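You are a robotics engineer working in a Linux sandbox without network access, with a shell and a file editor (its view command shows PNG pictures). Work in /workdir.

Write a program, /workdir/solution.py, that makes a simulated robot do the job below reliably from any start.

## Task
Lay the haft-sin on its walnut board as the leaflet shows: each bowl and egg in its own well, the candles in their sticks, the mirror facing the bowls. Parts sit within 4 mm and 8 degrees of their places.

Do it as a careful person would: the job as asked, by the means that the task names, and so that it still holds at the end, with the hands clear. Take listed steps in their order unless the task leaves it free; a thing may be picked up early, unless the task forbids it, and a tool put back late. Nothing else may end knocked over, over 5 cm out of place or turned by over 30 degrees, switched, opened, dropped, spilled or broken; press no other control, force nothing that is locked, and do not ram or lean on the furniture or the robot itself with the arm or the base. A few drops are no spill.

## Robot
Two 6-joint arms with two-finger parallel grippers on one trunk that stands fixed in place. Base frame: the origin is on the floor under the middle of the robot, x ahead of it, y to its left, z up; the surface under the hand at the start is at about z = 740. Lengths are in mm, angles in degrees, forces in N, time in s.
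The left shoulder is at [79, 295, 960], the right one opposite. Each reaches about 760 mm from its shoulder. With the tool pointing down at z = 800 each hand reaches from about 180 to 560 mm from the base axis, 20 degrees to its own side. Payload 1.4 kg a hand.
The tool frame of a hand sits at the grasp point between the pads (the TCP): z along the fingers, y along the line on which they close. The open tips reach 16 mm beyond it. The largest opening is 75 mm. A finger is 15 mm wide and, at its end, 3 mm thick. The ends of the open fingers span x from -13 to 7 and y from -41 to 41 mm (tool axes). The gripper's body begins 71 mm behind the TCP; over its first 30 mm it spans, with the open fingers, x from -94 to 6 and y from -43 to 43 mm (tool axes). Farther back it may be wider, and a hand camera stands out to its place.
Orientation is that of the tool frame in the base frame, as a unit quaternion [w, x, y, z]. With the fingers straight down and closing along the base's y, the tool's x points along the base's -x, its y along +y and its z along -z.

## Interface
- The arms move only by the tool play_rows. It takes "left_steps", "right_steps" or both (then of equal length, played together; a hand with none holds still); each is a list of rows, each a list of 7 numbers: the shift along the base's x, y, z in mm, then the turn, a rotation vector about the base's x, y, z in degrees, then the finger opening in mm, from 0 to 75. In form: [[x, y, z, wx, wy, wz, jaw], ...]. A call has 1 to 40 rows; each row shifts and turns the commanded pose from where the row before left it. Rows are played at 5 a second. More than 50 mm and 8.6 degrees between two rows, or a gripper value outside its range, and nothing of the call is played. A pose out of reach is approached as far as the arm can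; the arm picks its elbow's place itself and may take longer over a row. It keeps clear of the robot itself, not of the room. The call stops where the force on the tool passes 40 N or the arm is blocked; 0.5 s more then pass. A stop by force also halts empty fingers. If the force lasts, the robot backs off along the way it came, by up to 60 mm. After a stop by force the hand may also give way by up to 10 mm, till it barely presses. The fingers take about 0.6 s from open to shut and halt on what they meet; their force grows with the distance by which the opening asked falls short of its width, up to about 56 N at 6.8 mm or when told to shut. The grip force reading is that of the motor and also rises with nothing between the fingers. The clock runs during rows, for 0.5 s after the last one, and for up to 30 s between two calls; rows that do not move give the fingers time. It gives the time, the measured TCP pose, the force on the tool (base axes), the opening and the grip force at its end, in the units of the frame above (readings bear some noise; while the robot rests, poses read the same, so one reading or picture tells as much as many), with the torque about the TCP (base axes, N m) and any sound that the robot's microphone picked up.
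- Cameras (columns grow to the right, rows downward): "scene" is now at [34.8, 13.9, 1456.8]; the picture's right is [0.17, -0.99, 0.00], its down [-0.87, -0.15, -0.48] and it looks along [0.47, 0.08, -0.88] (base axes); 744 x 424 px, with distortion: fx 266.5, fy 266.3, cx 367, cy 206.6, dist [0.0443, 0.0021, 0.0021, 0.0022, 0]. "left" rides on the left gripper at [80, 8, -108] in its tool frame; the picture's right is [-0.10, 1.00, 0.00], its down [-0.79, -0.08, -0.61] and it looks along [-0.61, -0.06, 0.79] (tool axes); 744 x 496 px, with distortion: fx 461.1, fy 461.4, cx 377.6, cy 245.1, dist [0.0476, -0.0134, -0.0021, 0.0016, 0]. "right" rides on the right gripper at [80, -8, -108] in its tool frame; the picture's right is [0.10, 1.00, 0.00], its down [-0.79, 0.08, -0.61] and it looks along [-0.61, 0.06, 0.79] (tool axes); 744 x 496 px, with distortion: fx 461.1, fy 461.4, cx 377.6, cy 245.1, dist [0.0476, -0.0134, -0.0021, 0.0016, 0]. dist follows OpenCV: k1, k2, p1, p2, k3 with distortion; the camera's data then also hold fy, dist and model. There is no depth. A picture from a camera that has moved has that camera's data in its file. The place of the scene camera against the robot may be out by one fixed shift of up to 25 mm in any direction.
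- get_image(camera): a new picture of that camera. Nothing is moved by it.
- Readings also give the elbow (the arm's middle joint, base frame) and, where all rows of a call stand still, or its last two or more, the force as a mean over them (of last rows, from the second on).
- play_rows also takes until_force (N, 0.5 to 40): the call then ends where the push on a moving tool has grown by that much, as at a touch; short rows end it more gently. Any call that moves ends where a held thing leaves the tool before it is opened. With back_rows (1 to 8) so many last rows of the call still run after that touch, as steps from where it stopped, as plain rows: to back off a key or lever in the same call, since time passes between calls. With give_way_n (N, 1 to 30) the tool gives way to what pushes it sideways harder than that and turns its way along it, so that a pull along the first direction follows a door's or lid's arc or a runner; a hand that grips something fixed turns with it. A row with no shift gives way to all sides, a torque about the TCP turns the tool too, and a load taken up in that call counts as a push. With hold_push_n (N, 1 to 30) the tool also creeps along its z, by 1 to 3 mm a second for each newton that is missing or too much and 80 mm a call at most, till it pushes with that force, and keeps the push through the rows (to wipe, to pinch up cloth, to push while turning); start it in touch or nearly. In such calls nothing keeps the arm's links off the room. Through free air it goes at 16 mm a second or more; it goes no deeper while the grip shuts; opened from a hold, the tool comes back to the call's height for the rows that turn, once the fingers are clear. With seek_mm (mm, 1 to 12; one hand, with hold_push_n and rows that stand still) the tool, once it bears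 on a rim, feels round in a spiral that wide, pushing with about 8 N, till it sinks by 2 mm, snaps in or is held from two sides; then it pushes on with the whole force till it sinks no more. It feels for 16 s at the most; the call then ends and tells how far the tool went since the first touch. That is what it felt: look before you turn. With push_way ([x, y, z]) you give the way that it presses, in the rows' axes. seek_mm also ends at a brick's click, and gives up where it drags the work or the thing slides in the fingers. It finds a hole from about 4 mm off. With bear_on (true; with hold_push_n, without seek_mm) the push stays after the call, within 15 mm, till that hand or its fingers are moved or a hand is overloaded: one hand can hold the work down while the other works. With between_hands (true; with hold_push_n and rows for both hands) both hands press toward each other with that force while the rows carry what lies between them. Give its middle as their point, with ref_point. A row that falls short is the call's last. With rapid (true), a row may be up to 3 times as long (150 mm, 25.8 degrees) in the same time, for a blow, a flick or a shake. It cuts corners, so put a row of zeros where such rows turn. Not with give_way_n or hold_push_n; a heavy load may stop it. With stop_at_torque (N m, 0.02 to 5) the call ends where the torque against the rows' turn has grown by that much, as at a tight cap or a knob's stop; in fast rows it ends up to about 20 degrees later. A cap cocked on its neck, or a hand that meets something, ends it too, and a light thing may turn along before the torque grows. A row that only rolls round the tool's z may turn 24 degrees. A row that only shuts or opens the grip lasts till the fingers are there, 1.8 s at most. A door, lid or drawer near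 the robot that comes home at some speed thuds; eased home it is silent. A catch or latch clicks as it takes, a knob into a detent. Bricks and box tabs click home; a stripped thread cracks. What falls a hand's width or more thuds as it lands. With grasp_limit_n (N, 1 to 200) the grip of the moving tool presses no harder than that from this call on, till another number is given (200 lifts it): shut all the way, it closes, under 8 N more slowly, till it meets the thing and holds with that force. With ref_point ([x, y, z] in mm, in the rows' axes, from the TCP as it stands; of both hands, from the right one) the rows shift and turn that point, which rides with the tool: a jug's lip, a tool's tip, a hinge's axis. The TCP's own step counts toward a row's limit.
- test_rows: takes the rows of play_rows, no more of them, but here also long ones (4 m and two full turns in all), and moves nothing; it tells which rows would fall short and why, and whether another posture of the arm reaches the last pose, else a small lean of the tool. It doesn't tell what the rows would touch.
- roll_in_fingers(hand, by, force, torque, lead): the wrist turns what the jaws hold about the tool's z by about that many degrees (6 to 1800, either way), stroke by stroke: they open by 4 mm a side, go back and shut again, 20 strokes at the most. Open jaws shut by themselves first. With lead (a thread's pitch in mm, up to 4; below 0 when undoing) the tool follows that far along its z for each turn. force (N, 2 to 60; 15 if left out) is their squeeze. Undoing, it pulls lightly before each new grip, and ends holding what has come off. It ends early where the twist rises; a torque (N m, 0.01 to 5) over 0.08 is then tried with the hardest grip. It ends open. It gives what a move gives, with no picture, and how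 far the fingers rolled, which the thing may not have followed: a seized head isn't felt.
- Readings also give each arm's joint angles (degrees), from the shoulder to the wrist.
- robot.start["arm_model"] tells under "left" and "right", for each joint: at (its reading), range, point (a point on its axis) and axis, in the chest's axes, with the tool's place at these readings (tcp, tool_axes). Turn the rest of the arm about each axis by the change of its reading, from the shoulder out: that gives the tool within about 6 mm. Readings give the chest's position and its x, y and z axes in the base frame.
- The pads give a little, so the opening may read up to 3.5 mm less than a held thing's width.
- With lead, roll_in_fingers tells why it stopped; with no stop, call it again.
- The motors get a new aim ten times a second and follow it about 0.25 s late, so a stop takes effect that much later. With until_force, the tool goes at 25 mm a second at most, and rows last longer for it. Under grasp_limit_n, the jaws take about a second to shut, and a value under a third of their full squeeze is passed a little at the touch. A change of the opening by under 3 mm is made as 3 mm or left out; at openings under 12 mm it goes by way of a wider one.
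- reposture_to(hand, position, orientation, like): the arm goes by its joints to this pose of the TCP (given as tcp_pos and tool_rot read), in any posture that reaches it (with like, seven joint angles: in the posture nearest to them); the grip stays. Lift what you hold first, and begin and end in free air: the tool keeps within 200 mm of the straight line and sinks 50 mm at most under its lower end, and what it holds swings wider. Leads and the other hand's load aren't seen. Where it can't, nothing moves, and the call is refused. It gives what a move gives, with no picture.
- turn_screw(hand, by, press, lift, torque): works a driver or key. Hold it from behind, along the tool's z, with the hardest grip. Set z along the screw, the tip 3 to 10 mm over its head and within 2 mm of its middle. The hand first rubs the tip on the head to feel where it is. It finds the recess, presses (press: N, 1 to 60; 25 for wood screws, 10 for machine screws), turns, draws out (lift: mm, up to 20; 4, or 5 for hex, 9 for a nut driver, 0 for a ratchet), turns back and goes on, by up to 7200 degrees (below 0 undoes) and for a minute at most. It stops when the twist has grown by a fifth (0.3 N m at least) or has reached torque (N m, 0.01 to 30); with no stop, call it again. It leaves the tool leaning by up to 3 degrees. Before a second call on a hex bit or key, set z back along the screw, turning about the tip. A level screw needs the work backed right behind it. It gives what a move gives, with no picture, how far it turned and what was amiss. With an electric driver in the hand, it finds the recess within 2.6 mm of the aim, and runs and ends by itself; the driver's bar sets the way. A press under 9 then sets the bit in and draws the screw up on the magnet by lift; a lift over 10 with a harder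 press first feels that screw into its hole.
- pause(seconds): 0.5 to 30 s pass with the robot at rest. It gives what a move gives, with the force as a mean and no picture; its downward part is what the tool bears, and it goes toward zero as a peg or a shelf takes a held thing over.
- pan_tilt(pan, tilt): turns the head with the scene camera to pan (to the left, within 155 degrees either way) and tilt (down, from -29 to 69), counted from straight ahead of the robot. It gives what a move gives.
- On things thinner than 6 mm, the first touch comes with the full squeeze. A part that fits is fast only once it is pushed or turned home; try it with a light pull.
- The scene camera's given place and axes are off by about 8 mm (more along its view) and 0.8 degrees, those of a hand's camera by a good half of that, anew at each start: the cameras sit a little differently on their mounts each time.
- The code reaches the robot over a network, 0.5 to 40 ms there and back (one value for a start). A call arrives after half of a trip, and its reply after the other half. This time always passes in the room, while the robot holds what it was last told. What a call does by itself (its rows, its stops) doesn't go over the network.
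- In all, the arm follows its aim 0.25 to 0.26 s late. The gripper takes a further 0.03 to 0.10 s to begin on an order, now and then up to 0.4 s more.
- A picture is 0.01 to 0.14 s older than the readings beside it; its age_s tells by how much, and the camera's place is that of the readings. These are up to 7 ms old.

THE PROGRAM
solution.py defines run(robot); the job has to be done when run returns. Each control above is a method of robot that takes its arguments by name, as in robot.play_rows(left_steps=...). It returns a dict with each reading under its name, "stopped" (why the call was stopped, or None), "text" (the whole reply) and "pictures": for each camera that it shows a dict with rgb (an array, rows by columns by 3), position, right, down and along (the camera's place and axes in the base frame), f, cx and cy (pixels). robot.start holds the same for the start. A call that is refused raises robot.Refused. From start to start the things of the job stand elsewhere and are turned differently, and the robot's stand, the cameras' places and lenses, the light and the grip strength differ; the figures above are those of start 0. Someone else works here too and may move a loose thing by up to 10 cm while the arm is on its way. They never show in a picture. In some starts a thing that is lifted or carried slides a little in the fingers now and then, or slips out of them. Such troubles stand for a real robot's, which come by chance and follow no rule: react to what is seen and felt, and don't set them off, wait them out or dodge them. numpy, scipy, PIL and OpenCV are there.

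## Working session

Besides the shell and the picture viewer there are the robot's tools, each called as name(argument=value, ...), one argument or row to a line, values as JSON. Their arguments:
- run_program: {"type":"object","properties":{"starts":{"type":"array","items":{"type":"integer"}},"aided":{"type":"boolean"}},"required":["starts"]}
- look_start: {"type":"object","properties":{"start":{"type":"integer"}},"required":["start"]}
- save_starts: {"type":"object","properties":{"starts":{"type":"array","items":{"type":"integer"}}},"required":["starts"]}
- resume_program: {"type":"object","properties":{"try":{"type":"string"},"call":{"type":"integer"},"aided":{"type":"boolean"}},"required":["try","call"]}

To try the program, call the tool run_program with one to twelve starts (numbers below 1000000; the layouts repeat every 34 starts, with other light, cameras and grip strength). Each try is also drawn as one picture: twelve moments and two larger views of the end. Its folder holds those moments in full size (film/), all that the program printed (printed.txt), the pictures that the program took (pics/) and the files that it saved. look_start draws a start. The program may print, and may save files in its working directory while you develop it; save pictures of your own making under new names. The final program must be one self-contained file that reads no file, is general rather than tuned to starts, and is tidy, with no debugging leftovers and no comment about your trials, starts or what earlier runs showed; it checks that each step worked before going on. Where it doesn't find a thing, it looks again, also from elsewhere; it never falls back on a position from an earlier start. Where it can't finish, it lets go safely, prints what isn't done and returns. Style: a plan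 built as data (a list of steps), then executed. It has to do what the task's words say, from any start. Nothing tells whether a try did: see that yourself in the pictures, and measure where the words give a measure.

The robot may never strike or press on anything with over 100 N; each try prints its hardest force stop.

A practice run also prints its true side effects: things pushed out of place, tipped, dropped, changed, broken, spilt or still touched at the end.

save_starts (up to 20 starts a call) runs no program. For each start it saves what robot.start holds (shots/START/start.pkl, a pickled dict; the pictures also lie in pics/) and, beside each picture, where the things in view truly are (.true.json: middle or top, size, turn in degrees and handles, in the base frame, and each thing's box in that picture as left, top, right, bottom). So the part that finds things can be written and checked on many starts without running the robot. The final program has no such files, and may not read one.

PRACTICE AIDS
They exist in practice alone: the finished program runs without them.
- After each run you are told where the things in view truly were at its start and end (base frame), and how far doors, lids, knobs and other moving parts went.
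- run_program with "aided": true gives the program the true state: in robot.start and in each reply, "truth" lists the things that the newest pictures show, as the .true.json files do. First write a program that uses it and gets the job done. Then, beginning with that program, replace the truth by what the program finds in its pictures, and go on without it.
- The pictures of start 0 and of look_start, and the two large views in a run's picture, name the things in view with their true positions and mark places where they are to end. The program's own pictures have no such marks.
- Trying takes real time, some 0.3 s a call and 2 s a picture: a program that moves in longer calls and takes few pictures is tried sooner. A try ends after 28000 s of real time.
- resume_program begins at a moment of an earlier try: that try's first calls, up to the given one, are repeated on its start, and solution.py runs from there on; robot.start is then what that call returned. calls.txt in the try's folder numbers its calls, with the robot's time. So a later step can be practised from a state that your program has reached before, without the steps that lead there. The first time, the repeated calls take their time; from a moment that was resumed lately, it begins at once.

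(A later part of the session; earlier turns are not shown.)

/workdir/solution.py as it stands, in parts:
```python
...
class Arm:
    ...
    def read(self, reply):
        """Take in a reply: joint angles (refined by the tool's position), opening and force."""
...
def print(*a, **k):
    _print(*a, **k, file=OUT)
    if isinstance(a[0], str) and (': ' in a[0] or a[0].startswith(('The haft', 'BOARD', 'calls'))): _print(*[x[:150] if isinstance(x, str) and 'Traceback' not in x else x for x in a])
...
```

```bash
cd /workdir; cat src/h_plan.py
```

```text
# ---------------------------------------------------------------- choosing arms and grips

# A grip: the width between the pads, its height on the part, how far toward the fingertips it lies, the headings
# that it allows in the part's frame (None for a round part), its cost, and how wide the fingers open for it.
Grip = namedtuple("Grip", "width height depth headings cost spare", defaults=(None, 0, 20))
GRIPS = {**{kind: [Grip(54, 28, 6)] for kind in BOWLS}, "pink egg": [Grip(38.5, 36, 4)], "yellow egg": [Grip(38.5, 36, 4)],
         "stick": [Grip(26.6, 57, 4)], "candle": [Grip(16, 48, 3), Grip(16, 65, 7, None, 2)],
         "foot": [Grip(49.6, 20.5, 10, (0, 180)), Grip(23.6, 20.5, 10, (90, -90), 2)],
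         "mirror": [Grip(57, 58, 2, (0,)), Grip(57, 71, 6, (0,), 2)]}
# Further grips for parts that lie low or close by something.
FALLEN_GRIPS = {**{kind: [Grip(54, 28, 11, None, 4, 9)] for kind in BOWLS},
                **{kind: [Grip(38.5, 36, 10, None, 3, 10), Grip(37, 36, 21, None, 30, 8)] for kind in ("pink egg", "yellow egg")},
                "stick": [Grip(26.6, 57, 10, None, 2, 12)], "candle": [Grip(16, 55, 13, None, 2, 14), Grip(16, 55, 16, None, 8, 10)],
                "foot": [Grip(49.6, 16, 12, (0, 180), 4, 12), Grip(55, 4, 8, (0, 180), 6, 14), Grip(32, 4, 8, (90, -90), 6, 14)],
                "mirror": [Grip(57, 58, 17, (0,), 4, 14), Grip(57, 58, 19, (0,), 10, 14)]}
PITCHES = np.arange(-180, 180, 5) * DEG
APPROACH = 70.0
Leg = namedtuple("Leg", "cost arm grip pitch pick_heading seat place_heading", defaults=[None] * 6)


def spare_opening(grip):
    return min(OPEN, grip.width + grip.spare)


def grasp_pose(part_pose, grip, pitch, heading):
    """The tool's pose for a grip at a pitch and heading in the part's own frame."""
    axes = tool_axes(pitch, heading)
    return part_pose @ Pose(grip.height * UP - axes @ [-4.5, 0, grip.depth], axes)


def backed(tool, distance):
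    return tool @ Pose((0, 0, -distance))


def comings(tool):
    """Poses that the hand passes as it comes to a grasp."""
    return [backed(tool, distance) for distance in (0, 20, 45, APPROACH)]


def goings(tool):
    """Poses that the hand passes as it lifts a part."""
    return [tool.raised(height) for height in (20, 45, 75)]


class Stances:
    """The ways in which an arm can have its hand round a part at a pose, for each pitch in the part's frame.

    Where the work must be `exact`, a stretched arm, which is hard to steer, and a view from straight above cost more."""

    def __init__(self, table, arm, part, pose, grip, exact):
        self.table, self.part, self.pose, self.grip, self.known = table, part, pose, grip, {}
        bearing = arm.bearing(pose.p)
        self.headings = np.array(grip.headings) * DEG if grip.headings else \
            np.arange(-180, 180, 10) * DEG + (bearing - pose.yaw) * (pose.tilt < 5 * DEG)
        R = pose.R @ tool_axes(PITCHES[:, None], self.headings)
        p = pose(grip.height * UP) - R @ [-4.5, 0, grip.depth]
        angles = np.array([arm.solve(p + shift, R) for shift in (0, 30 * UP, -APPROACH * R[..., 2])])
        room, elbow = arm.room(angles).min(0), np.nan_to_num(angles[0, ..., 2]) / DEG
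        swing = wrap(np.arctan2(-R[..., 0, 1], R[..., 1, 1]) - bearing) / DEG
        pitch, slant = np.arctan2(-R[..., 2, 0], -R[..., 2, 2]) / DEG, np.arcsin(R[..., 2, 1].clip(-1, 1)) / DEG
        self.strain = 0.1 * np.maximum(14 - room, 0) ** 2 + (0.07 if exact else 0.02) * np.maximum(62 - elbow, 0) ** 2 \
            + (swing / 35) ** 2 + 0.5 * ((pitch - 15) / 15) ** 2 + (slant / 12) ** 2 + 6 * (pitch < -11) * (1 + exact)
        self.strain[(room < 2) | (np.abs(swing) > 111) | (np.abs(pitch - 10) > 61) | (np.abs(slant) > 35)] = np.inf
        self.bounds = self.strain.min(1)

    @cached_property
    def surroundings(self):
        own, others = self.pose(self.part.shape.skin), self.table.obstacles(self.part)
        return own, others[norm(others - self.pose.p, axis=1) < 330], min(own[:, 2].min(), TRAY_Z)

    def crowding(self, tool):
        """The cost of how near the hand comes to the ground, to the part itself and to its neighbours."""
        (own, others, floor), opening = self.surroundings, spare_opening(self.grip)
        hand = hand_points(opening)
        tips = self.table.headroom(tool(hand[hand[:, 2] >= -20]), floor)
        body = min(self.table.headroom(passed(hand[hand[:, 2] < -20])) for passed in (tool, backed(tool, APPROACH + 5)))
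        slack = tips > -0.5 and body > 2 and min(hand_distance(passed, opening, own) for passed in comings(tool))
        gap = slack > 2 and min(hand_distance(passed, opening, others) for passed in comings(tool) + goings(tool))
        if not gap > 1:
            return np.inf
        return max(10 - gap, 0) ** 2 + 0.6 * max(8 - min(slack + 0.5 * (20 - self.grip.spare), body), 0) ** 2 + max(3 - tips, 0) ** 2

    def best(self, k):
        """The least cost at the k-th pitch, and its heading."""
        if k not in self.known:
            self.known[k] = (np.inf, 0.0)
            for j in np.argsort(self.strain[k]):
                if self.strain[k, j] < self.known[k][0]:
                    cost = self.strain[k, j] + self.crowding(grasp_pose(self.pose, self.grip, PITCHES[k], self.headings[j]))
                    self.known[k] = min(self.known[k], (cost, self.headings[j]))
        return self.known[k]


class Router:
    """Finds by which arms, grips and stopovers a part can be brought to a seat."""

    def __init__(self, table, arms, part):
        self.table, self.arms, self.part, self.known = table, arms, part, {}

    def stances(self, arm, pose, grip, exact):
        key = (arm.name, grip, exact, *np.round(np.r_[pose.p, pose.R.ravel()], 3))
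            self.known[key] = Stances(self.table, arm, self.part, pose, grip, exact)

    def leg(self, source, seat, limit=np.inf):
        """The best arm and grip to take the part from a pose to a seat, if that costs less than a limit."""
        best, kind = Leg(limit), self.part.kind
        if self.table.load_clearance(self.part.shape, seat.pose.raised(22), self.table.obstacles(self.part)) < 4:
            return Leg(np.inf)
        for arm in [arm for arm in self.arms if min(arm.side * source.p[1], arm.side * seat.pose.p[1]) > -320]:
            for grip in GRIPS[kind] + (FALLEN_GRIPS[kind] if source.tilt > 25 * DEG else []):
                picks, places = self.stances(arm, source, grip, False), self.stances(arm, seat.pose, grip, seat.depth > 0)
                tolls = grip.cost + sum((6 * (np.abs(PITCHES - failed.pitch) < 7 * DEG) for failed in self.part.failed_legs
                                         if failed.arm is arm and failed.grip == grip), 0 * PITCHES)
                bounds = tolls + picks.bounds + places.bounds
                for k in np.argsort(bounds):
                    if bounds[k] < best.cost and tolls[k] + picks.best(k)[0] + places.bounds[k] < best.cost:
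                        (pick, pick_heading), (place, place_heading) = picks.best(k), places.best(k)
                        if tolls[k] + pick + place < best.cost:
                            best = Leg(tolls[k] + pick + place, arm, grip, PITCHES[k], pick_heading, seat, place_heading)
        return best if best.arm else Leg(np.inf)

    def laid_at(self, spots, tilt):
        """Stopovers at which the part leans or lies by so many degrees, whichever way."""
        rolls = (0,) if self.part.kind == "mirror" else ROLLS.get(self.part.kind, (0,))
        return self.table.stopovers(self.part, [self.part.shape.laid(spot.p, self.table.pose.yaw + yaw * DEG, tilt * DEG, roll * DEG)
                                                for spot in spots for yaw in range(0, 360, 45) for roll in rolls])

    def standing_at(self, spots):
        """Stopovers at which the part stands, or leans so little that it rights itself."""
        if self.part.kind in HELD_IN_HOLDERS:
            return [Seat("stopover", holder, Pose(), holder.shape.height) for holder in self.table.holders
                    if holder.kind.startswith(self.part.kind)]
        return self.table.stopovers(self.part, spots) + self.laid_at(spots, 12)

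    def route(self, seat):
        """The cost and first leg of the best route to a seat: directly or by a stopover.

        A fallen part may have to be stood up first, and before that be laid down so that it can be."""
        source, detour = self.part.pose, 60 if self.part.kind == "candle" else 12
        best = self.leg(source, seat)
        cost, plans = best.cost, [(stopover, [seat]) for stopover in self.table.stopovers(self.part, self.table.board_spots())]
        if source.tilt > 25 * DEG:
            spots = self.table.roomy_spots(self.part)
            plans += [(stopover, []) for stopover in self.standing_at(spots)]
            plans += [(stopover, [seat] + self.standing_at([spot])) for spot in spots for stopover in self.laid_at([spot], 90)]
        for stopover, sequels in plans:
            toll = 2 * detour + 12 if stopover.pose.tilt > 25 * DEG else detour if sequels else 25
            first = self.leg(source, stopover, cost - toll) if cost > toll else Leg(np.inf)
            for sequel in sequels or [None] if first.arm else ():
                total = toll + first.cost + (self.leg(stopover.pose, sequel, cost - toll - first.cost).cost if sequel else 0)
                if total < cost:
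                    cost, best = total, first
        return cost, best


def plan_clearing(table, arms, part, seat, cost):
    """If loose neighbours make a part's route dear: one of them and the leg that stands it out of the way."""
    neighbours = [p for p in table.parts if p is not part and p.is_loose() and p.kind not in HELD_IN_HOLDERS]
    ideal_cost, ideal = Router(table.without(neighbours), arms, part).route(seat)
    if not cost > ideal_cost + 10:
        return None
    tools = [grasp_pose(pose, ideal.grip, ideal.pitch, heading)
             for pose, heading in ((part.pose, ideal.pick_heading), (ideal.seat.pose, ideal.place_heading))]
    tools = [passed for tool in tools for passed in comings(tool) + goings(tool)]

    def gap(shape, pose):
        return min([hand_distance(tool, spare_opening(ideal.grip), pose(shape.skin)) for tool in tools]
                   + [norm((pose.p - seat.pose.p)[:2]) - shape.radius - part.shape.radius])

    for other in sorted(neighbours, key=lambda p: gap(p.shape, p.pose)):
        router = Router(table, arms, other)
        for stopover in table.stopovers(other, table.vacated + table.board_spots()) if gap(other.shape, other.pose) < 9 else ():
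            if gap(other.shape, stopover.pose) > 15:
                leg = router.leg(other.pose, stopover, 20 if cost < 80 else 80)
                if leg.arm:
                    return other, leg
    return None


def plan_move(table, arms, kind, seat):
    """The part to move next, and how, so that one of this kind comes into a seat."""
    routes = [(*Router(table, arms, part).route(seat), part) for part in table.parts if part.kind == kind and part.is_loose()]
    if not routes:
        raise Trouble(f"no {kind} has been found")
    cost, leg, part = min(routes, key=lambda route: route[0])
    clearing = plan_clearing(table, arms, part, seat, cost) if cost > 16 else None
    if not clearing and cost == np.inf:
        raise Trouble(f"the {kind} can't be reached")
    return clearing or (part, leg)


# ---------------------------------------------------------------- finding free ways

def vantage(table, arm, point, distance, pitch, swing):
    """A free, reachable tool pose that shows a point above the fingertips, about at this distance, pitch and swing."""
    obstacles = table.obstacles(arm.load)
    options = [(far, p, s) for far in (1, 1.12, 0.88, 1.3) for p in range(-30, 41, 5) for s in range(-75, 76, 15)]
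    for far, p, s in sorted(options, key=lambda o: (60 * (o[0] - 1)) ** 2 + o[1] ** 2 + (o[2] / 2) ** 2):
        axes = tool_axes((pitch + p) * DEG, arm.bearing(point) + (swing + s) * DEG)
        tool = Pose(point - axes @ (arm.camera_design.p + far * distance * np.array([-0.39, 0, 0.92])), axes)
        if arm.room(arm.solve(tool.p, axes)) > 6 and table.clearance(tool, OPEN, obstacles) > 28:
            return tool
    raise Trouble("there is no place to look from")


def cheapest_way(tolls, levels, first, last):
    """Cells of a grid, from the first to the last, along which the tolls for going and for climbing add up least."""
    number, links = np.arange(tolls.size).reshape(tolls.shape), []
    for shift in ((1, 0), (0, 1), (1, 1), (1, -1)):
        a, b = number[1:-1, 1:-1].ravel(), np.roll(number, shift, (0, 1))[1:-1, 1:-1].ravel()
        length = np.hypot(STRIDE * norm(shift), levels.flat[a] - levels.flat[b])
        links.append((length * (tolls.flat[a] + tolls.flat[b]), a, b))
    costs, a, b = np.hstack(links)
    before = dijkstra(coo_matrix((costs, (a.astype(int), b.astype(int))), (tolls.size,) * 2).tocsr(), False, number[first], True)[1]
    way = [number[last]]
    while before[way[-1]] >= 0:
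        way.append(before[way[-1]])
    return np.unravel_index(way[::-1], tolls.shape)


STRIDE = 15.0


def low_crossing(table, arm, start, goal):
    """Tool poses from over one pose to over another that take a load round the things between, close to the ground."""
    count = int(norm((goal.p - start.p)[:2]) / STRIDE) + 1
    ahead = (goal.p - start.p) * [1, 1, 0] / count
    i, j = np.mgrid[-7:count + 8, -12:13][..., None]
    places = start.p * [1, 1, 0] + i * ahead + j * STRIDE * unit(np.cross(UP, ahead))
    facing = tool_axes(0, np.arctan2(*(places - arm.root)[..., 1::-1].transpose(2, 0, 1)))
    gone, left = (norm((places - end.p)[..., :2], axis=-1) for end in (start, goal))
    first, last = (Rotation.from_matrix(tool_axes(0, arm.bearing(end.p)).T @ end.R).as_rotvec() for end in (start, goal))
    turns = first + (last - first) * (gone / (gone + left))[..., None]
    R = facing @ Rotation.from_rotvec(turns.reshape(-1, 3)).as_matrix().reshape(facing.shape)
    load = arm.hold(np.r_[arm.load.shape.skin[::3], arm.load.shape.envelope.points])
    body = np.r_[load, hand_points(arm.width)] @ R.swapaxes(-1, -2) + places[..., None, :]
    tight, wide = ((table.relief(body, berth, arm.load) - body[..., 2]).max(-1) + 14 for berth in (8, 20))
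    levels = np.where(np.minimum(gone, left) < 25, tight, wide)
    fall = levels + body[..., :len(load), 2].min(-1) - table.grounded(places[..., :2])[..., 2]
    x, y, _ = np.moveaxis(table.pose.local(places), -1, 0)
    outside = (np.abs(x - 15) > 135) | (np.abs(y) > 450) | (arm.room(arm.solve(places + levels[..., None] * UP, R)) < 4)
    way = cheapest_way(1 + fall / 20 + 40 * outside, levels, (7, 12), (count + 7, 12))
    places = np.c_[places[way][:, :2], maximum_filter1d(levels[way], 3)]
    places[0, 2], places[-1, 2] = max(places[0, 2], start.p[2]), max(places[-1, 2], goal.p[2])
    places[1:-1] = gaussian_filter1d(places, 0.7, axis=0, mode="nearest")[1:-1]
    return [Pose(*pose) for pose in zip(places, R[way])]


def possible_paths(table, arm, start, goal):
    """Ways to a tool pose, the lowest first, each as motor angles going up, and then across and down."""
    if arm.load and norm((goal.p - start.p)[:2]) > 3 * STRIDE:
        crossing = low_crossing(table, arm, start, goal)
        for extra in (0, 8):
            poses = [pose.raised(extra) for pose in crossing] + [goal]
            yield arm.line(poses[0]), np.vstack([arm.line(b, a) for a, b in zip(poses, poses[1:])])
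    for level in max(start.p[2], goal.p[2]) + np.arange(0, 220, 20):
        up, down = [q for q in arm.climb(start, level) if np.isfinite(q).all()] or [arm.q], arm.climb(goal, level)
        count = int(np.abs(down[-1] - up[-1]).max() / (2 * DEG)) + 2
        across, bulge = np.linspace(up[-1], down[-1], count), np.sin(np.linspace(0, np.pi, count))[:, None]
        for outward in (0, 1):
            yield np.array(up), np.r_[(across + outward * bulge * np.array([0, 14, -16, 2, 0, 0]) * DEG)[1:-1], down[::-1]]


def plan_path(table, arm, goal, opening):
    """Motor angles along a free way to a tool pose, and the clearance at each."""
    start, obstacles, best = arm.pose(), table.obstacles(arm.load), (-np.inf, None)
    if arm.room(arm.solve(goal.p, goal.R)) < 0:
        raise Trouble("a pose is out of reach")

    def gap(tool):
        load = table.load_clearance(arm.load.shape, tool @ arm.hold, obstacles) if arm.load else 40
        return min(table.clearance(tool, opening, obstacles), load)

    def needed(tool):
        away = min(norm(np.delete((tool - end) * [1, 1, 1, 100, 100, 100], 2)) for end in (start, goal))
        return min(8 if arm.load else 20, 3 + 0.3 * away)

    for up, onward in possible_paths(table, arm, start, goal):
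        margin = 1.0 if np.isfinite(up).all() and arm.room(onward).min() > min(0, arm.room(arm.q) - 1) else -np.inf
        for q in onward:
            if margin > best[0]:
                tool = arm.pose(q)
                margin = min(margin, gap(tool) / needed(tool)) if norm((tool - goal) * [1, 1, 1, 100, 100, 100]) > 8 else margin
        if margin > best[0]:
            best = (margin, np.r_[up, onward])
        if margin >= 1:
            break
    if best[0] < 0.3:
        raise Trouble("there is no free way")
    return best[1], np.array([gap(arm.pose(q)) for q in best[1]])
```

```bash
cd /workdir; cat src/i_job.py; cat dbg.py
```

```text
# ---------------------------------------------------------------- looking about

# Views for calibration and search: a point in the board's frame (y toward the arm's side), distance, pitch, swing.
BOARD_VIEWS = [((-40, 0), 430, 0, 0), ((30, -60), 310, 25, -20), ((-60, 90), 280, 0, 25),
               ((-20, 20), 280, 38, 10), ((50, 60), 310, 15, -45), ((-20, 0), 215, 20, 0)]
TRAY_VIEWS = [((-60, 320), 380, 0, 0), ((70, 280), 350, 15, 15), ((70, 380), 350, 15, -20), ((-30, 360), 360, 20, 10)]
WIDER_VIEWS = [((0, 100), 420, 10, 0), ((-100, 260), 400, 0, 30), ((110, 240), 400, 20, 0),
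               ((0, 330), 330, 5, -30), ((0, 450), 420, 15, 0)]
REVIEW_VIEWS = [((-30, 60), 300, 10, 0), ((30, 60), 300, 30, -15)]
SEARCH_VIEWS = [(330, 5, 0), (300, 20, 25), (300, 20, -30), (420, 0, 0), (270, 30, 0)]


class Lookout:
    """Moves the hands about and keeps the picture of the table up to date."""

    def __init__(self, robot):
        self.robot = robot
        self.arms = [Arm(robot, "left"), Arm(robot, "right")]
        self.table, self.busy = None, None

    def park(self, arm):
        goal = Pose([230, 500 * arm.side, 990], tool_axes(10 * DEG, 45 * DEG * arm.side))
        if self.table:
            self.travel(arm, goal, OPEN)
        else:
            arm.follow(np.linspace(arm.q, arm.solve(goal.p, goal.R), 10)[1:], 45, OPEN)
        self.busy = None

    def travel(self, arm, goal, jaw=None):
        """Go to a tool pose round the obstacles, once the other arm is out of the way."""
        if self.busy not in (arm, None):
            self.park(self.busy)
        self.busy = arm
        path, gaps = plan_path(self.table, arm, goal, max(arm.width, jaw or 0))
        arm.follow(path, np.clip(1.2 * gaps, 10, 45), jaw)

    def look(self, arm, touching=False, afresh=False):
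        """A picture from a hand. Where it shows the board, the hand's place is corrected by it.

        With `afresh`, a board that isn't where it should be is sought."""
        arm.drift = Pose()
        picture = self.robot.get_image(camera=arm.name)["pictures"][arm.name]
        if arm.load:
            arm.load.pose = arm.load_pose()
        (camera, slope), board = arm.camera(arm.q, arm.lean), self.table.pose
        view = View(picture, camera, finger_frames(arm.camera_mount.inv(), arm.width))
        axes = np.kron(np.eye(2), board.R)
        cov = axes.T @ (slope @ arm.cal_cov @ slope.T + spread(1.5 if touching else 0.45, 0.12)) @ axes
        hidden, seen = view.cover(self.table.things(), 5), None
        view.predicted = view.pose  # dbg
        if arm.sightings:
            seen = track_board(view, board.inv() @ camera, 2 * cov, hidden, len(arm.sightings) < 6)
        if not seen and (afresh or len(arm.sightings) < 2):
            guess = search_board(view, board.p, 120, hidden)[0]
            seen = track_board(view, guess.inv() @ camera, 2 * spread(25, 5), hidden, True)
            if seen and afresh:
                self.table.shift(camera @ seen[0].inv())
                print("BOARD SHIFT", self.table.pose.p - board.p)  # dbg
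                seen = None
        if seen:
            view.pose, view.on_board = board @ seen[0], True
            if not touching:
                own_cov = axes @ np.linalg.inv(seen[1] + np.linalg.inv(spread(30, 5))) @ axes.T
                arm.sightings.append((arm.q, arm.lean, view.pose, own_cov))
                calibrate(arm)
            arm.drift = view.pose @ arm.camera(arm.q, arm.lean)[0].inv()
        record(self, arm, view, seen)  # dbg
        return view

    def look_at(self, arm, point, distance, pitch, swing, afresh=False):
        self.travel(arm, vantage(self.table, arm, point, distance, pitch, swing * arm.side), None if arm.load else OPEN)
        return self.look(arm, afresh=afresh)

    def looks(self, stops):
        """Pictures, one after the other, from those of these stops that can be reached."""
        for stop in stops:
            try:
                yield self.look_at(*stop)
            except Trouble as trouble:
                print(f"Looking about: {trouble}")

    def tour(self, stops):
        """Pictures from these views with each hand in turn."""
        arms = sorted(self.arms, key=lambda arm: arm is not self.busy)
        return list(self.looks((arm, self.table.pose([x, y * arm.side, 0]), *stance) for arm in arms for (x, y), *stance in stops))

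    def miss_parts(self, view):
        """Mark the loose parts that a picture shows to be gone from their places."""
        for part in self.table.parts:
            part.astray |= part.is_loose() and is_missing(view, self.table, part)

    def nearer_arm(self, point):
        return self.busy if self.busy and abs(point[1]) < 120 else self.arms[int(point[1] < 0)]

    def find_board(self):
        """Find the board with the head's camera, turning the head if need be."""
        for arm in self.arms:
            self.park(arm)
        for head in (None, (0, 60), (25, 50), (-25, 50)):
            if head:
                self.robot.pan_tilt(pan=head[0], tilt=head[1])
            picture = self.robot.get_image(camera="scene")["pictures"]["scene"]
            view = View(picture, stated_pose(picture))
            record(self, None, view, None)  # dbg
            pose, match = search_board(view, [450, 0], 300, view.cover([], 0))
            print("board", pose.p, pose.yaw / DEG, match)  # dbg
            if match > 0.3:
                self.table = Table(pose)
                return
        raise Trouble("the board can't be found")

    def take_stock(self, kinds):
        """Calibrate both arms on the board and find the parts of these kinds, from further sides if some are missing."""
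        for stops in (BOARD_VIEWS * (not self.table.parts) + TRAY_VIEWS + REVIEW_VIEWS * bool(self.table.parts), WIDER_VIEWS):
            missing = list((Counter(kinds) - Counter(part.kind for part in self.table.parts)).elements())
            if missing:
                views = self.tour(stops)
                if min(len(arm.sightings) for arm in self.arms) < 3:
                    raise Trouble("the hands' cameras don't make out the board")
                known = self.table.parts
                for part in detect(self.table, views, missing, self.table.pose.p, (300, 600), known, bool(known)):
                    self.table.add(part)
        compare(self)  # dbg

    def refit(self, view, part):
        """Measure a part at rest anew; false if it isn't about where it was."""
        covers = self.table.covers(part)
        pose, share = measure(view, part.shape, part.pose, part.doubt(6, 6, 0.01, 0.5 if view.on_board else 2.5), covers, 30)
        if part.kind in HELD_IN_HOLDERS and part.pose.tilt < 20 * DEG:
            pose, share = leaning_fit(view, part.shape, part.pose, 8, covers, (pose, share))
        note("refit", part.kind, pose - part.pose, share)  # dbg
        if share > 0.48:
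            self.table.move(part, pose)
        return share > 0.48

    def is_in(self, view, part, seat):
        """Whether a picture shows a part in a seat, within what the job allows. If so, its place there is noted."""
        covers, home = self.table.covers(part), seat.pose
        cov = standing(2 if seat.depth else 3, 2 if part.kind in ROLLS else 0.01, 1.5, 2 if seat.depth else 1)
        pose, share = leaning_fit(view, part.shape, home, 5, covers, measure(view, part.shape, home, cov, covers, 14))
        miss = pose - home
        note("seated?", part.kind, miss, share)  # dbg
        if share < 0.5 or norm(miss[3:]) > 7 * DEG or seat.depth and norm(miss[:3]) > 4:
            return False
        if view.on_board:
            pose = measure(view, part.shape, home, standing(1.5, 2 if part.kind in ROLLS else 0.01), covers, 14)[0]
        part.pose, part.seat = pose if view.on_board else home, seat
        return True

    def search(self, part, seat):
        """Look from ever more sides for a part that isn't where it was. It may have fallen over, or got into this seat."""
        spot, views, part.seat = self.table.grounded(part.middle[:2]), [], None
        for view in self.looks((self.nearer_arm(spot), spot, *stance) for stance in SEARCH_VIEWS):
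            views.append(view)
            self.miss_parts(view)
            part.astray = False
            if seat and seat.depth and norm((seat.pose.p - spot)[:2]) < 40 and self.is_in(view, part, seat):
                return
            known = [other for other in self.table.parts if other is not part and not other.astray]
            for found in detect(self.table, views[-3:], [part.kind], spot, (250, 250), known, True):
                spot = self.table.grounded(found.middle[:2])
                print("FOUND", part.kind, found.middle - self.table.pose.p, found.pose.tilt / DEG, found.merit)  # dbg
                if len(views) > 1 and found.merit > 0.72 - 0.06 * len(views):
                    return self.table.move(part, found.pose)
        kinds = [other.kind for other in self.table.parts]
        self.table.parts.remove(part)
        self.take_stock(kinds)

    def round_up(self):
        """Find the parts that have been missed."""
        for part in [part for part in self.table.parts if part.astray]:
            print(f"Looking about: the {part.kind} has been moved")
            self.search(part, None)


# ---------------------------------------------------------------- picking and placing

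GRIP_FORCE = 35
MOST_FAILURES = 6
# Square parts enter by one corner, set back from its walls: how far (mm) along their x and y, and how tilted (degrees).
CORNER_FIRST = {"foot": ((2.5, 2.5), (5, 3)), "mirror": ((0, 2), (0, 4))}
# For each try at a seat: how far (mm) beyond it to aim, along the line of sight.
AIM_SHIFTS = [0, 0, 1.5, -1.5, 3, -3]
STEADY = np.diag([1, 1, 1, 30, 30, 30])
DOWN = -np.eye(6)[2]
# The links bend too: by this share of the strain a pressing hand stands higher than the motors tell.
FLEX = 0.08


def corner_first(part, pose):
    """The pose in which a part's lowest corner is at the level of `pose`, and the way it must then slide."""
    (x, y), (tilt_x, tilt_y) = CORNER_FIRST.get(part.kind, ((0, 0), (0, 0)))
    way = turn(UP * wrap(pose.yaw, np.pi)) @ [x, y, 0]
    tilted = pose.moved(np.r_[-way, turn(UP * wrap(pose.yaw, np.pi)) @ [-tilt_y * DEG, tilt_x * DEG, 0]])
    return tilted.raised(pose.p[2] - tilted(part.shape.points)[:, 2].min()), way


class Job(Lookout):
    def measure_hold(self, arm, view):
        """Find how the part lies in the fingers; it may have slid or swung there."""
        part, tool, covers = arm.load, arm.pose(), self.table.covers(arm.load)
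        first, last = tool @ arm.first_hold, tool @ arm.hold
        cov = gripped(tool, first, 2, 3)
        pose, share = measure(view, part.shape, first, cov, covers, 10, last)
        note("hold", part.kind, np.kron(np.eye(2), tool.R.T) @ (pose - first), share)  # dbg
        if share < 0.8:
            side = tool.R[:, 1]
            across = unit(np.cross(side, last(part.shape.middle) - view.pose.p))
            swings = [tool @ Pose(R=turn(np.array([0, angle, 0]) * DEG)) @ arm.hold for angle in np.arange(-30, 31, 2.5)]
            shifts = lattice((0.8 * across, 20), (3 * np.cross(side, across), 6), (0.8 * side, 3))
            other = best_fit([view], part.shape, swings, shifts, cov, covers)[0]
            other, other_share = fit_shape([view], part.shape, first, gripped(tool, first, 8, 8), covers, 0, other)
            note("hold+", part.kind, np.kron(np.eye(2), tool.R.T) @ (other - first), other_share)  # dbg
            if other_share > max(share + 0.08, 0.45):
                pose, share, arm.first_hold = other, other_share, tool.inv() @ other
        part.pose = pose if share > 0.45 else last
        arm.hold = tool.inv() @ part.pose
        return share > 0.45

    def sight_seat(self, view, seat):
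        """Where a picture shows a seat."""
        base = seat.base
        if base is self.table:
            return seat.pose
        cov = standing(1.2, 1.2 if base.kind in CORNER_FIRST else 0.01, 0.2, 0.8 if view.on_board else 1.5)
        pose, share = fit_shape([view], base.shape, base.pose, cov, self.table.covers(base), 8)
        note("seat", base.kind, pose - base.pose, share)  # dbg
        return seat.on(pose if share > 0.4 else base.pose)

    def pick(self, part, leg):
        """Close the fingers on a part, after a last look at it."""
        arm, grip = leg.arm, leg.grip
        for _ in range(3):
            planned = grasp_pose(part.pose, grip, leg.pitch, leg.pick_heading)
            self.travel(arm, backed(planned, APPROACH), spare_opening(grip))
            view = self.look(arm)
            if not self.refit(view, part):
                raise Trouble(f"the {part.kind} isn't where it was")
            self.miss_parts(view)
            if any(other.astray for other in self.table.parts):
                raise Trouble(f"something near the {part.kind} has been moved")
            goal = grasp_pose(part.pose, grip, leg.pitch, leg.pick_heading)
            if norm(goal.p - planned.p) < 10:
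                break
        arm.follow(np.r_[arm.line(backed(goal, 35)), arm.line(backed(goal, 5), backed(goal, 35))])
        error = arm.settle(goal, np.diag([1, 1, 1, 30, 30, 40 if grip.headings else 8]), 1.3)
        if error > 5:
            raise Trouble(f"the hand doesn't get to the {part.kind}")
        arm.set_jaw(0, grasp_limit_n=GRIP_FORCE)
        note("grasp", part.kind, arm.pose() - goal, error, arm.width)  # dbg
        if abs(arm.width + 1 - grip.width) > 4:
            raise Trouble(f"the grip missed the {part.kind}")
        arm.load, arm.load_width, part.seat = part, arm.width, None
        arm.hold = arm.first_hold = arm.pose().inv() @ part.pose
        lying, cov = part.pose, part.doubt(1.5, 1.5, 0.7, 1.0)
        view, tool = self.look(arm, touching=True), arm.pose()
        pose, share = measure(view, part.shape, lying, cov, self.table.covers(part), 8)
        note("gripped", part.kind, np.kron(np.eye(2), tool.R.T) @ (pose - lying), share)  # dbg
        arm.hold = arm.first_hold = tool.inv() @ (pose if share > 0.4 else lying)
        if lying.p[2] < TRAY_Z + 5 and lying.tilt < 6 * DEG and part.kind not in HELD_IN_HOLDERS:
            self.table.vacated.append(lying)

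    def aim(self, arm, seat, spin, shift):
        """Hold the part just over its seat, so that lowering the shoulder alone takes it in. Gives the goal and the entry."""
        part = arm.load
        yaw_weight = 45 if part.kind in CORNER_FIRST else 8
        tolerance = 0.8 if part.kind == "candle" else 1.1 if seat.depth else 3
        for look in range(5):
            view = self.look(arm)
            if not self.measure_hold(arm, view) and seat.name != "stopover":
                raise Trouble(f"the {part.kind} can't be made out in the fingers")
            goal = (self.sight_seat(view, seat) @ spin).moved(shift * unit((seat.pose.p - view.pose.p) * [1, 1, 0]))
            entry = corner_first(part, goal.raised(seat.depth))[0] if seat.depth else goal
            arc = arm.shoulder_arc(entry.p)[0]
            weights = np.diag([1, 1, 0.3, 30, 30, yaw_weight]) @ (np.eye(6) - np.outer(arc - np.eye(6)[2], np.eye(6)[2]))
            start = entry.moved(5 * arc)
            note("aim", seat.name, part.pose - start, norm(weights @ (start - part.pose)))  # dbg
            if norm(weights @ (start - part.pose)) < tolerance * (1 + 0.2 * look):
                break
            if norm((start - part.pose)[3:5]) > 9 * DEG:
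                arm.follow(arm.line(arm.pose().raised(10)), 6)
                self.travel(arm, start.raised(12) @ arm.hold.inv())
            else:
                arm.settle(start, weights, 0.7 * tolerance, arm.hold)
        return goal, entry

    def enter(self, arm, seat, goal, entry):
        """Lower the part to the rim and slide its corner home if it has one. Gives the pose to press it toward."""
        for _ in range(10):
            height = arm.load_pose().p[2] - entry.p[2] + 2.5
            if height < 0 or arm.strain() > 7:
                break
            arm.nudge(np.eye(6)[1] * -min(height + 1, 3) * arm.shoulder_arc(entry.p)[1], learn=0)
            note("  lower", "", arm.load_pose() - entry, arm.strain(), *arm.force)  # dbg
        way = corner_first(arm.load, goal)[1] * (seat.depth > 0)
        for _ in range(4 if way.any() else 0):
            now = arm.load_pose()
            miss = entry.moved(2.2 * way) - now
            miss[:3] = *np.clip(miss[:2], -2, 2), -2 if arm.strain() < 4 else 0
            arm.nudge(arm.correction(miss, now.p, STEADY), learn=0)
            note("  slide", "", arm.load_pose() - goal, arm.strain(), *arm.force)  # dbg
        return goal.moved(0.7 * way)

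    def press(self, arm, seat, goal, firm):
        """Press the part straight down till it rests on the bottom or the arm is strained enough; a tight fit takes more."""
        tight = arm.load.kind == "candle"
        on_rim, inside = (22, 80 if firm else 55) if tight else (10, 18 if firm else 12)
        entered, heights = False, []
        for _ in range(40):
            now, strain = arm.load_pose(), max(arm.strain(), 0)
            heights.append(now.p[2] - goal.p[2] + FLEX * strain)
            if not entered and heights[-1] < seat.depth - 4:
                entered, goal = True, goal.moved((now.p - goal.p) * [0.5, 0.5, 0])
            creeping = tight and (len(heights) < 4 or heights[-4] - heights[-1] > 0.6)
            resting = heights[-1] < 1 + tight and strain > 6 and not creeping
            if resting or heights[-1] < -5 or arm.force[2] > 27 or strain > (inside if entered or firm else on_rim):
                break
            sunk, giving = np.clip(heights[-2] - heights[-1], 0, 3) if len(heights) > 1 else 3, arm.giving(now.p)
            miss = (goal - now) * [0.6, 0.6, 0, 0.6, 0.6, 0.6] + sunk * DOWN
            arm.nudge(arm.correction(miss, now.p, STEADY) - (3 - sunk) * giving, 0, -strain * giving)
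            note("  press", "", (arm.load_pose() - goal) - FLEX * max(arm.strain(), 0) * DOWN, arm.strain(), *arm.force)  # dbg

    def standoff(self, arm, seat):
        """How far the held part is from its seat, by a new picture."""
        view = self.look(arm, touching=True)
        self.measure_hold(arm, view)
        miss = arm.load.pose.p - self.sight_seat(view, seat).p
        note("pressed", seat.name, np.r_[miss, 0, 0, 0], arm.load.pose.tilt / DEG)  # dbg
        return miss

    def press_home(self, arm, seat):
        """Press again while pictures show the part partly in. Gives how high it stands, and whether it can be let go."""
        part = arm.load
        tight = part.kind == "candle"
        for tries_left in (2, 1, 0):
            miss = self.standoff(arm, seat)
            centred, height = norm(miss[:2]) < (12 if tight else 4.5), miss[2]
            if not (tries_left and centred and (1.5 if tight else 2.5) < height < seat.depth - 2):
                break
            self.press(arm, seat, Pose.upright(part.pose.p - miss * [0.5, 0.5, 1], part.pose.yaw), True)
        return height, centred and (height < seat.depth - 4 if tight else abs(height) < 4 and part.pose.tilt < 6 * DEG)

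    def place(self, leg, lift):
        """Lift the held part by so much, carry it to its seat and let go once it is seen to be in."""
        arm, seat, part = leg.arm, leg.seat, leg.arm.load
        spin = Pose.upright((0, 0, 0), leg.place_heading - leg.pick_heading)
        arm.follow(arm.climb(arm.pose(), arm.pose().p[2] + lift), 8)
        for count, shift in enumerate(AIM_SHIFTS):
            if count == 3:
                self.look_at(arm, self.table.pose([-20, 0, 0]), 380, 10, 0, afresh=True)
            if count in (0, 3):
                self.travel(arm, (seat.pose @ spin).raised(seat.depth + 15) @ arm.hold.inv())
            goal, entry = self.aim(arm, seat, spin, shift)
            self.press(arm, seat, self.enter(arm, seat, goal, entry), False)
            height, seated = self.press_home(arm, seat) if seat.depth else (0, True)
            if seated:
                return self.release(arm, seat)
            arm.follow(arm.line(arm.pose().raised(max(seat.depth - height, 0) + 10)), 4)
        raise Trouble(f"the {part.kind} doesn't go into its place")

    def release(self, arm, seat):
        arm.set_jaw(arm.load_width + 16)
        arm.load.pose, arm.load.seat, arm.load = seat.pose, seat, None
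        arm.follow(arm.line(backed(arm.pose(), APPROACH)))

    def confirm(self, part, views):
        """Check that a part is in its seat, by these pictures and if need be from elsewhere."""
        arm = self.nearer_arm(part.pose.p)
        closer = self.looks((arm, part.pose([0, 0, 20]), 240, 15, swing) for swing in (0, 30))
        if not any(self.is_in(view, part, part.seat) for view in chain(views, closer)):
            raise Trouble(f"the {part.kind} isn't in its place")

    def let_go(self, arm):
        """Lower what is held till it bears on something, open the fingers and rise."""
        try:
            for _ in range(80):
                if not arm.holding() or arm.strain() > 9:
                    break
                arm.nudge(arm.correction(4 * DOWN, arm.pose().p, STEADY), learn=0)
        finally:
            if arm.load:
                arm.load.pose, arm.load = arm.load_pose(), None
            if arm.jaw < 10:
                arm.set_jaw(arm.width + 16 * (arm.width > 10))
        arm.follow(arm.climb(arm.pose(), arm.pose().p[2] + 50), 8)

    def recover(self, part, leg, home):
        """After a failed leg: put back what is held, or else get the hand clear; then find the part again."""
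        if leg.arm.holding():
            attempt(f"Putting back the {part.kind}", self.place, leg._replace(seat=home, place_heading=leg.pick_heading), 10)
        attempt("Letting go", self.let_go, leg.arm)
        self.search(part, leg.seat)

    def carry_out(self, step):
        """Bring a part of the step's kind into the step's place, in as many legs and tries as it takes."""
        base = self.table if step.base is None else self.table.part_in(step.base)
        if base is None:
            raise Trouble(f"the {step.base} isn't in place")
        seat = Seat(step.name, base, Pose(step.offset), step.depth)
        for _ in range(12):
            self.round_up()
            part, leg = plan_move(self.table, self.arms, step.kind, seat)
            print("==", seat.name, part.kind, leg.arm.name, round(leg.pitch / DEG), leg.grip, leg.seat.name, round(leg.seat.pose.tilt / DEG), round(leg.cost))  # dbg
            home = self.table.resting_place(part)
            try:
                self.pick(part, leg)
                self.place(leg, 14 + max(home.depth, 8 * (part.pose.p[2] > TRAY_Z + 5)))
                if leg.seat.pose.tilt > 6 * DEG:
                    self.search(part, leg.seat)
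                else:
                    self.confirm(part, [self.look(leg.arm)])
            except Trouble as trouble:
                print(f"{step.name}: {trouble}; trying again")
                part.failed_legs.append(leg)
                self.recover(part, leg, home)
            if self.table.part_in(step.name):
                return
            if len(part.failed_legs) >= MOST_FAILURES:
                break
        raise Trouble("too many tries have failed")

    def review(self):
        """Look the board over once more; a part that has left its place is sought and counts as loose again."""
        views = self.tour(REVIEW_VIEWS)
        for part in [part for part in self.table.parts if not part.is_loose()]:
            try:
                self.confirm(part, best_views(views, part.shape, part.pose))
            except Trouble as trouble:
                print(f"Looking over the board: {trouble}")
                if not any(other.seat and other.seat.base is part for other in self.table.parts):
                    self.search(part, part.seat)

    def stand_down(self):
        if self.busy:
            if self.busy.load:
                self.let_go(self.busy)
            self.park(self.busy)


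# ---------------------------------------------------------------- the plan

# A step: the place's name, the kind of part, what it stands in (None: the board), where, and how deep.
Step = namedtuple("Step", "name kind base offset depth")


def in_well(name, kind=None):
    return Step(name, kind or name, None, (*WELLS[name], -8), 8)


PLAN = [in_well("left stick", "stick"), in_well("right stick", "stick"), Step("foot", "foot", None, (82, 0, -8), 8),
        Step("left candle", "candle", "left stick", (0, 0, 52), 16),
        Step("right candle", "candle", "right stick", (0, 0, 52), 16),
        Step("mirror", "mirror", "foot", (0, 0, 8.3), 15.2),
        in_well("apple"), in_well("sprouts"), in_well("samanu"), in_well("pink egg"), in_well("yellow egg"),
        in_well("senjed"), in_well("coins"), in_well("sumac"), in_well("garlic")]


def run(robot):
    job = Job(robot)

    def steps_left():
        return [step for step in PLAN if not (job.table and job.table.part_in(step.name))]

    if attempt("Finding the board", job.find_board):
        for _ in range(3):
            attempt("Finding the parts", job.take_stock, [step.kind for step in PLAN])
            for step in steps_left():
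                attempt(step.name, job.carry_out, step)
            attempt("Looking over the board", job.review)
            if not steps_left():
                break
    attempt("Standing down", job.stand_down)
    print("Not done: " + ", ".join(step.name for step in steps_left()) if steps_left() else "The haft-sin is laid.")



import pickle, traceback, time
np.set_printoptions(precision=1, suppress=True, linewidth=200)
LOG = []
STATE = {}
OUT = open('log.txt', 'w', buffering=1)
_print = print
def print(*a, **k):
    _print(*a, **k, file=OUT)
    if isinstance(a[0], str) and (': ' in a[0] or a[0].startswith(('The haft', 'BOARD', 'calls'))): _print(*[x[:150] if isinstance(x, str) and 'Traceback' not in x else x for x in a])
KIND = {'garlic bowl': 'garlic', 'sumac bowl': 'sumac', 'coin bowl': 'coins', 'oleaster bowl': 'senjed', 'apple bowl': 'apple', 'sprout bowl': 'sprouts', 'pudding bowl': 'samanu', 'pink painted egg ornament': 'pink egg', 'yellow painted egg ornament': 'yellow egg', 'brass candlestick': 'stick', 'red candle': 'candle', 'brass mirror foot': 'foot', 'arched mirror': 'mirror'}
def note(what, name, d=None, *more):
    print(what, name, *([] if d is None else [d[:3], d[3:] / DEG]), *[round(float(m), 2) if not isinstance(m, str) else m for m in more])
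import sys
def record(job, arm, view, seen):
    f = sys._getframe(2); tag = f.f_code.co_name; tag += ' ' + (f.f_locals['part'].kind if 'part' in f.f_locals else '')
    pic = STATE['reply']['pictures'][arm.name if arm else 'scene']
    P = lambda p: (p.p, p.R)
    LOG.append(dict(cam=arm.name if arm else 'scene', tag=tag, pic={k: x for k, x in pic.items() if k != 'rgb'}, p=view.pose.p, R=view.pose.R, fingers=[P(f) for f in view.fingers],
        truth=STATE['reply'].get('truth'), tracked=bool(seen), board=job.table and P(job.table.pose), things=job.table and [(t.kind, *P(t.pose)) for t in job.table.things()],
        load=arm and arm.load and job.table.things().index(arm.load), tool=arm and P(arm.pose()), q=arm and arm.q, lean=arm and arm.lean, width=arm and arm.width, call=STATE['calls']))
    if arm: note(f'#{len(LOG)-1} c{STATE["calls"]}', tag, *([view.pose - view.predicted, seen[2]] if seen else []))
class Spy:
    def __init__(s, robot): s.r = robot; STATE['calls'] = 0; STATE['play'] = []
    def __getattr__(s, n):
        f = getattr(s.r, n)
        if n in ('start', 'Refused') or not callable(f): return f
        def g(**k):
            STATE['calls'] += 1; r = f(**k)
            if n == 'get_image': STATE['reply'] = r
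            else:
                STATE['time'] = r.get('time_s')
                STATE['play'].append((STATE['calls'], n, k, {a: b for a, b in r.items() if a not in ('pictures', 'truth')}))
                if r.get('stopped'): print('STOPPED', STATE['calls'], r['stopped'])
                for key in r:
                    if 'sound' in key and r[key]: print('SOUND', STATE['calls'], r[key])
            return r
        return g
def true_parts(job, entries):
    T = []
    for e in entries[::-1]:
        for t in e['truth']:
            if not any(u['name'] == t['name'] and norm(np.subtract(u['centre'], t['centre'])) < 3 for u in T): T.append(t)
    B = [t for e in LOG for t in e['truth'] if 'board' in t['name']][-1]
    to = job.table.pose @ Pose.upright(np.array(B['centre']) + [0, 0, 11], (B['yaw'] + 90) * DEG).inv()
    return [(KIND[t['name']], to @ Pose.upright([*t['centre'][:2], t['foot_top_z'][0]], (t['yaw'] + 90) * DEG), t) for t in T if t['name'] in KIND]
def compare(job):
    print('stock', *[f"{p.kind}:{p.merit:.2f}" for p in job.table.parts if hasattr(p, 'merit')])
_run = run
def run(robot):
    try: _run(Spy(robot))
    except Exception: print(traceback.format_exc())
    finally:
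        pickle.dump(dict(log=LOG, play=STATE['play'], start={k: v for k, v in robot.start.items() if k != 'pictures'} | {'pictures': {c: {a: b for a, b in p.items() if a != 'rgb'} for c, p in robot.start['pictures'].items()}}), open('log.pkl', 'wb')); print('calls', STATE['calls'], 'pics', len(LOG), 'time', STATE.get('time'), 'cpu', round(time.process_time()))
```

```bash
cd /workdir; cp -r src src_bak6; cat > final.sh <<'EOF'
#!/bin/bash
cd /workdir; cat src/*.py | grep -v '# dbg' | sed -e :a -e '/^\n*$/{$d;N;ba' -e '}' > solution.py; python3 -m py_compile solution.py && wc -l solution.py
EOF
chmod +x final.sh; ./final.sh; python3 -m pyflakes solution.py 2>&1 | head; awk 'length>130{print FILENAME": "FNR": "length}' src/*.py | head -60
python3 - <<'EOF'
import ast,re,collections
src=open('/workdir/solution.py').read()
t=ast.parse(src)
names=collections.Counter(re.findall(r'[A-Za-z_]\w*',src))
for n in ast.walk(t):
    if isinstance(n,(ast.FunctionDef,ast.ClassDef)) and names[n.name]<2 and not n.name.startswith('__'): print('unused def',n.name)
    if isinstance(n,ast.Name) and isinstance(n.ctx,ast.Store) and names[n.id]<2: print('unused name',n.id)
    if isinstance(n,ast.alias) and names[n.asname or n.name.split('.')[0]]<2: print('unused import',n.name)
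    if isinstance(n,ast.Attribute) and isinstance(n.ctx,ast.Store) and names[n.attr]<2: print('unused attr',n.attr)
for f in ast.walk(t):
    if isinstance(f,ast.FunctionDef):
        st={n.id for n in ast.walk(f) if isinstance(n,ast.Name) and isinstance(n.ctx,ast.Store)}|{a.arg for a in f.args.args}
        ld={n.id for n in ast.walk(f) if isinstance(n,ast.Name) and isinstance(n.ctx,ast.Load)}
        if st-ld-{'_','self'}: print(f.name,st-ld-{'_','self'})
EOF
cat ed.py
```

```text
2028 solution.py
python3.13: No module named pyflakes
src/b_arm.py: 8: 137
src/b_arm.py: 137: 132
src/b_arm.py: 273: 131
src/d_shapes.py: 109: 138
src/d_shapes.py: 139: 131
src/d_shapes.py: 149: 136
src/f_table.py: 87: 136
src/g_find.py: 89: 137
src/g_find.py: 102: 131
src/h_plan.py: 13: 133
src/h_plan.py: 81: 133
src/h_plan.py: 127: 133
src/h_plan.py: 216: 132
src/i_job.py: 85: 131
src/i_job.py: 403: 165
def sub(f,a,b):
    f='src/'+f;s=open(f).read(); assert s.count(a)==1,(f,a,s.count(a)); open(f,'w').write(s.replace(a,b))
def cut(f,a,b,new):
    f='src/'+f;s=open(f).read(); i=s.index(a); j=s.index(b,i); open(f,'w').write(s[:i]+new+s[j:])
```

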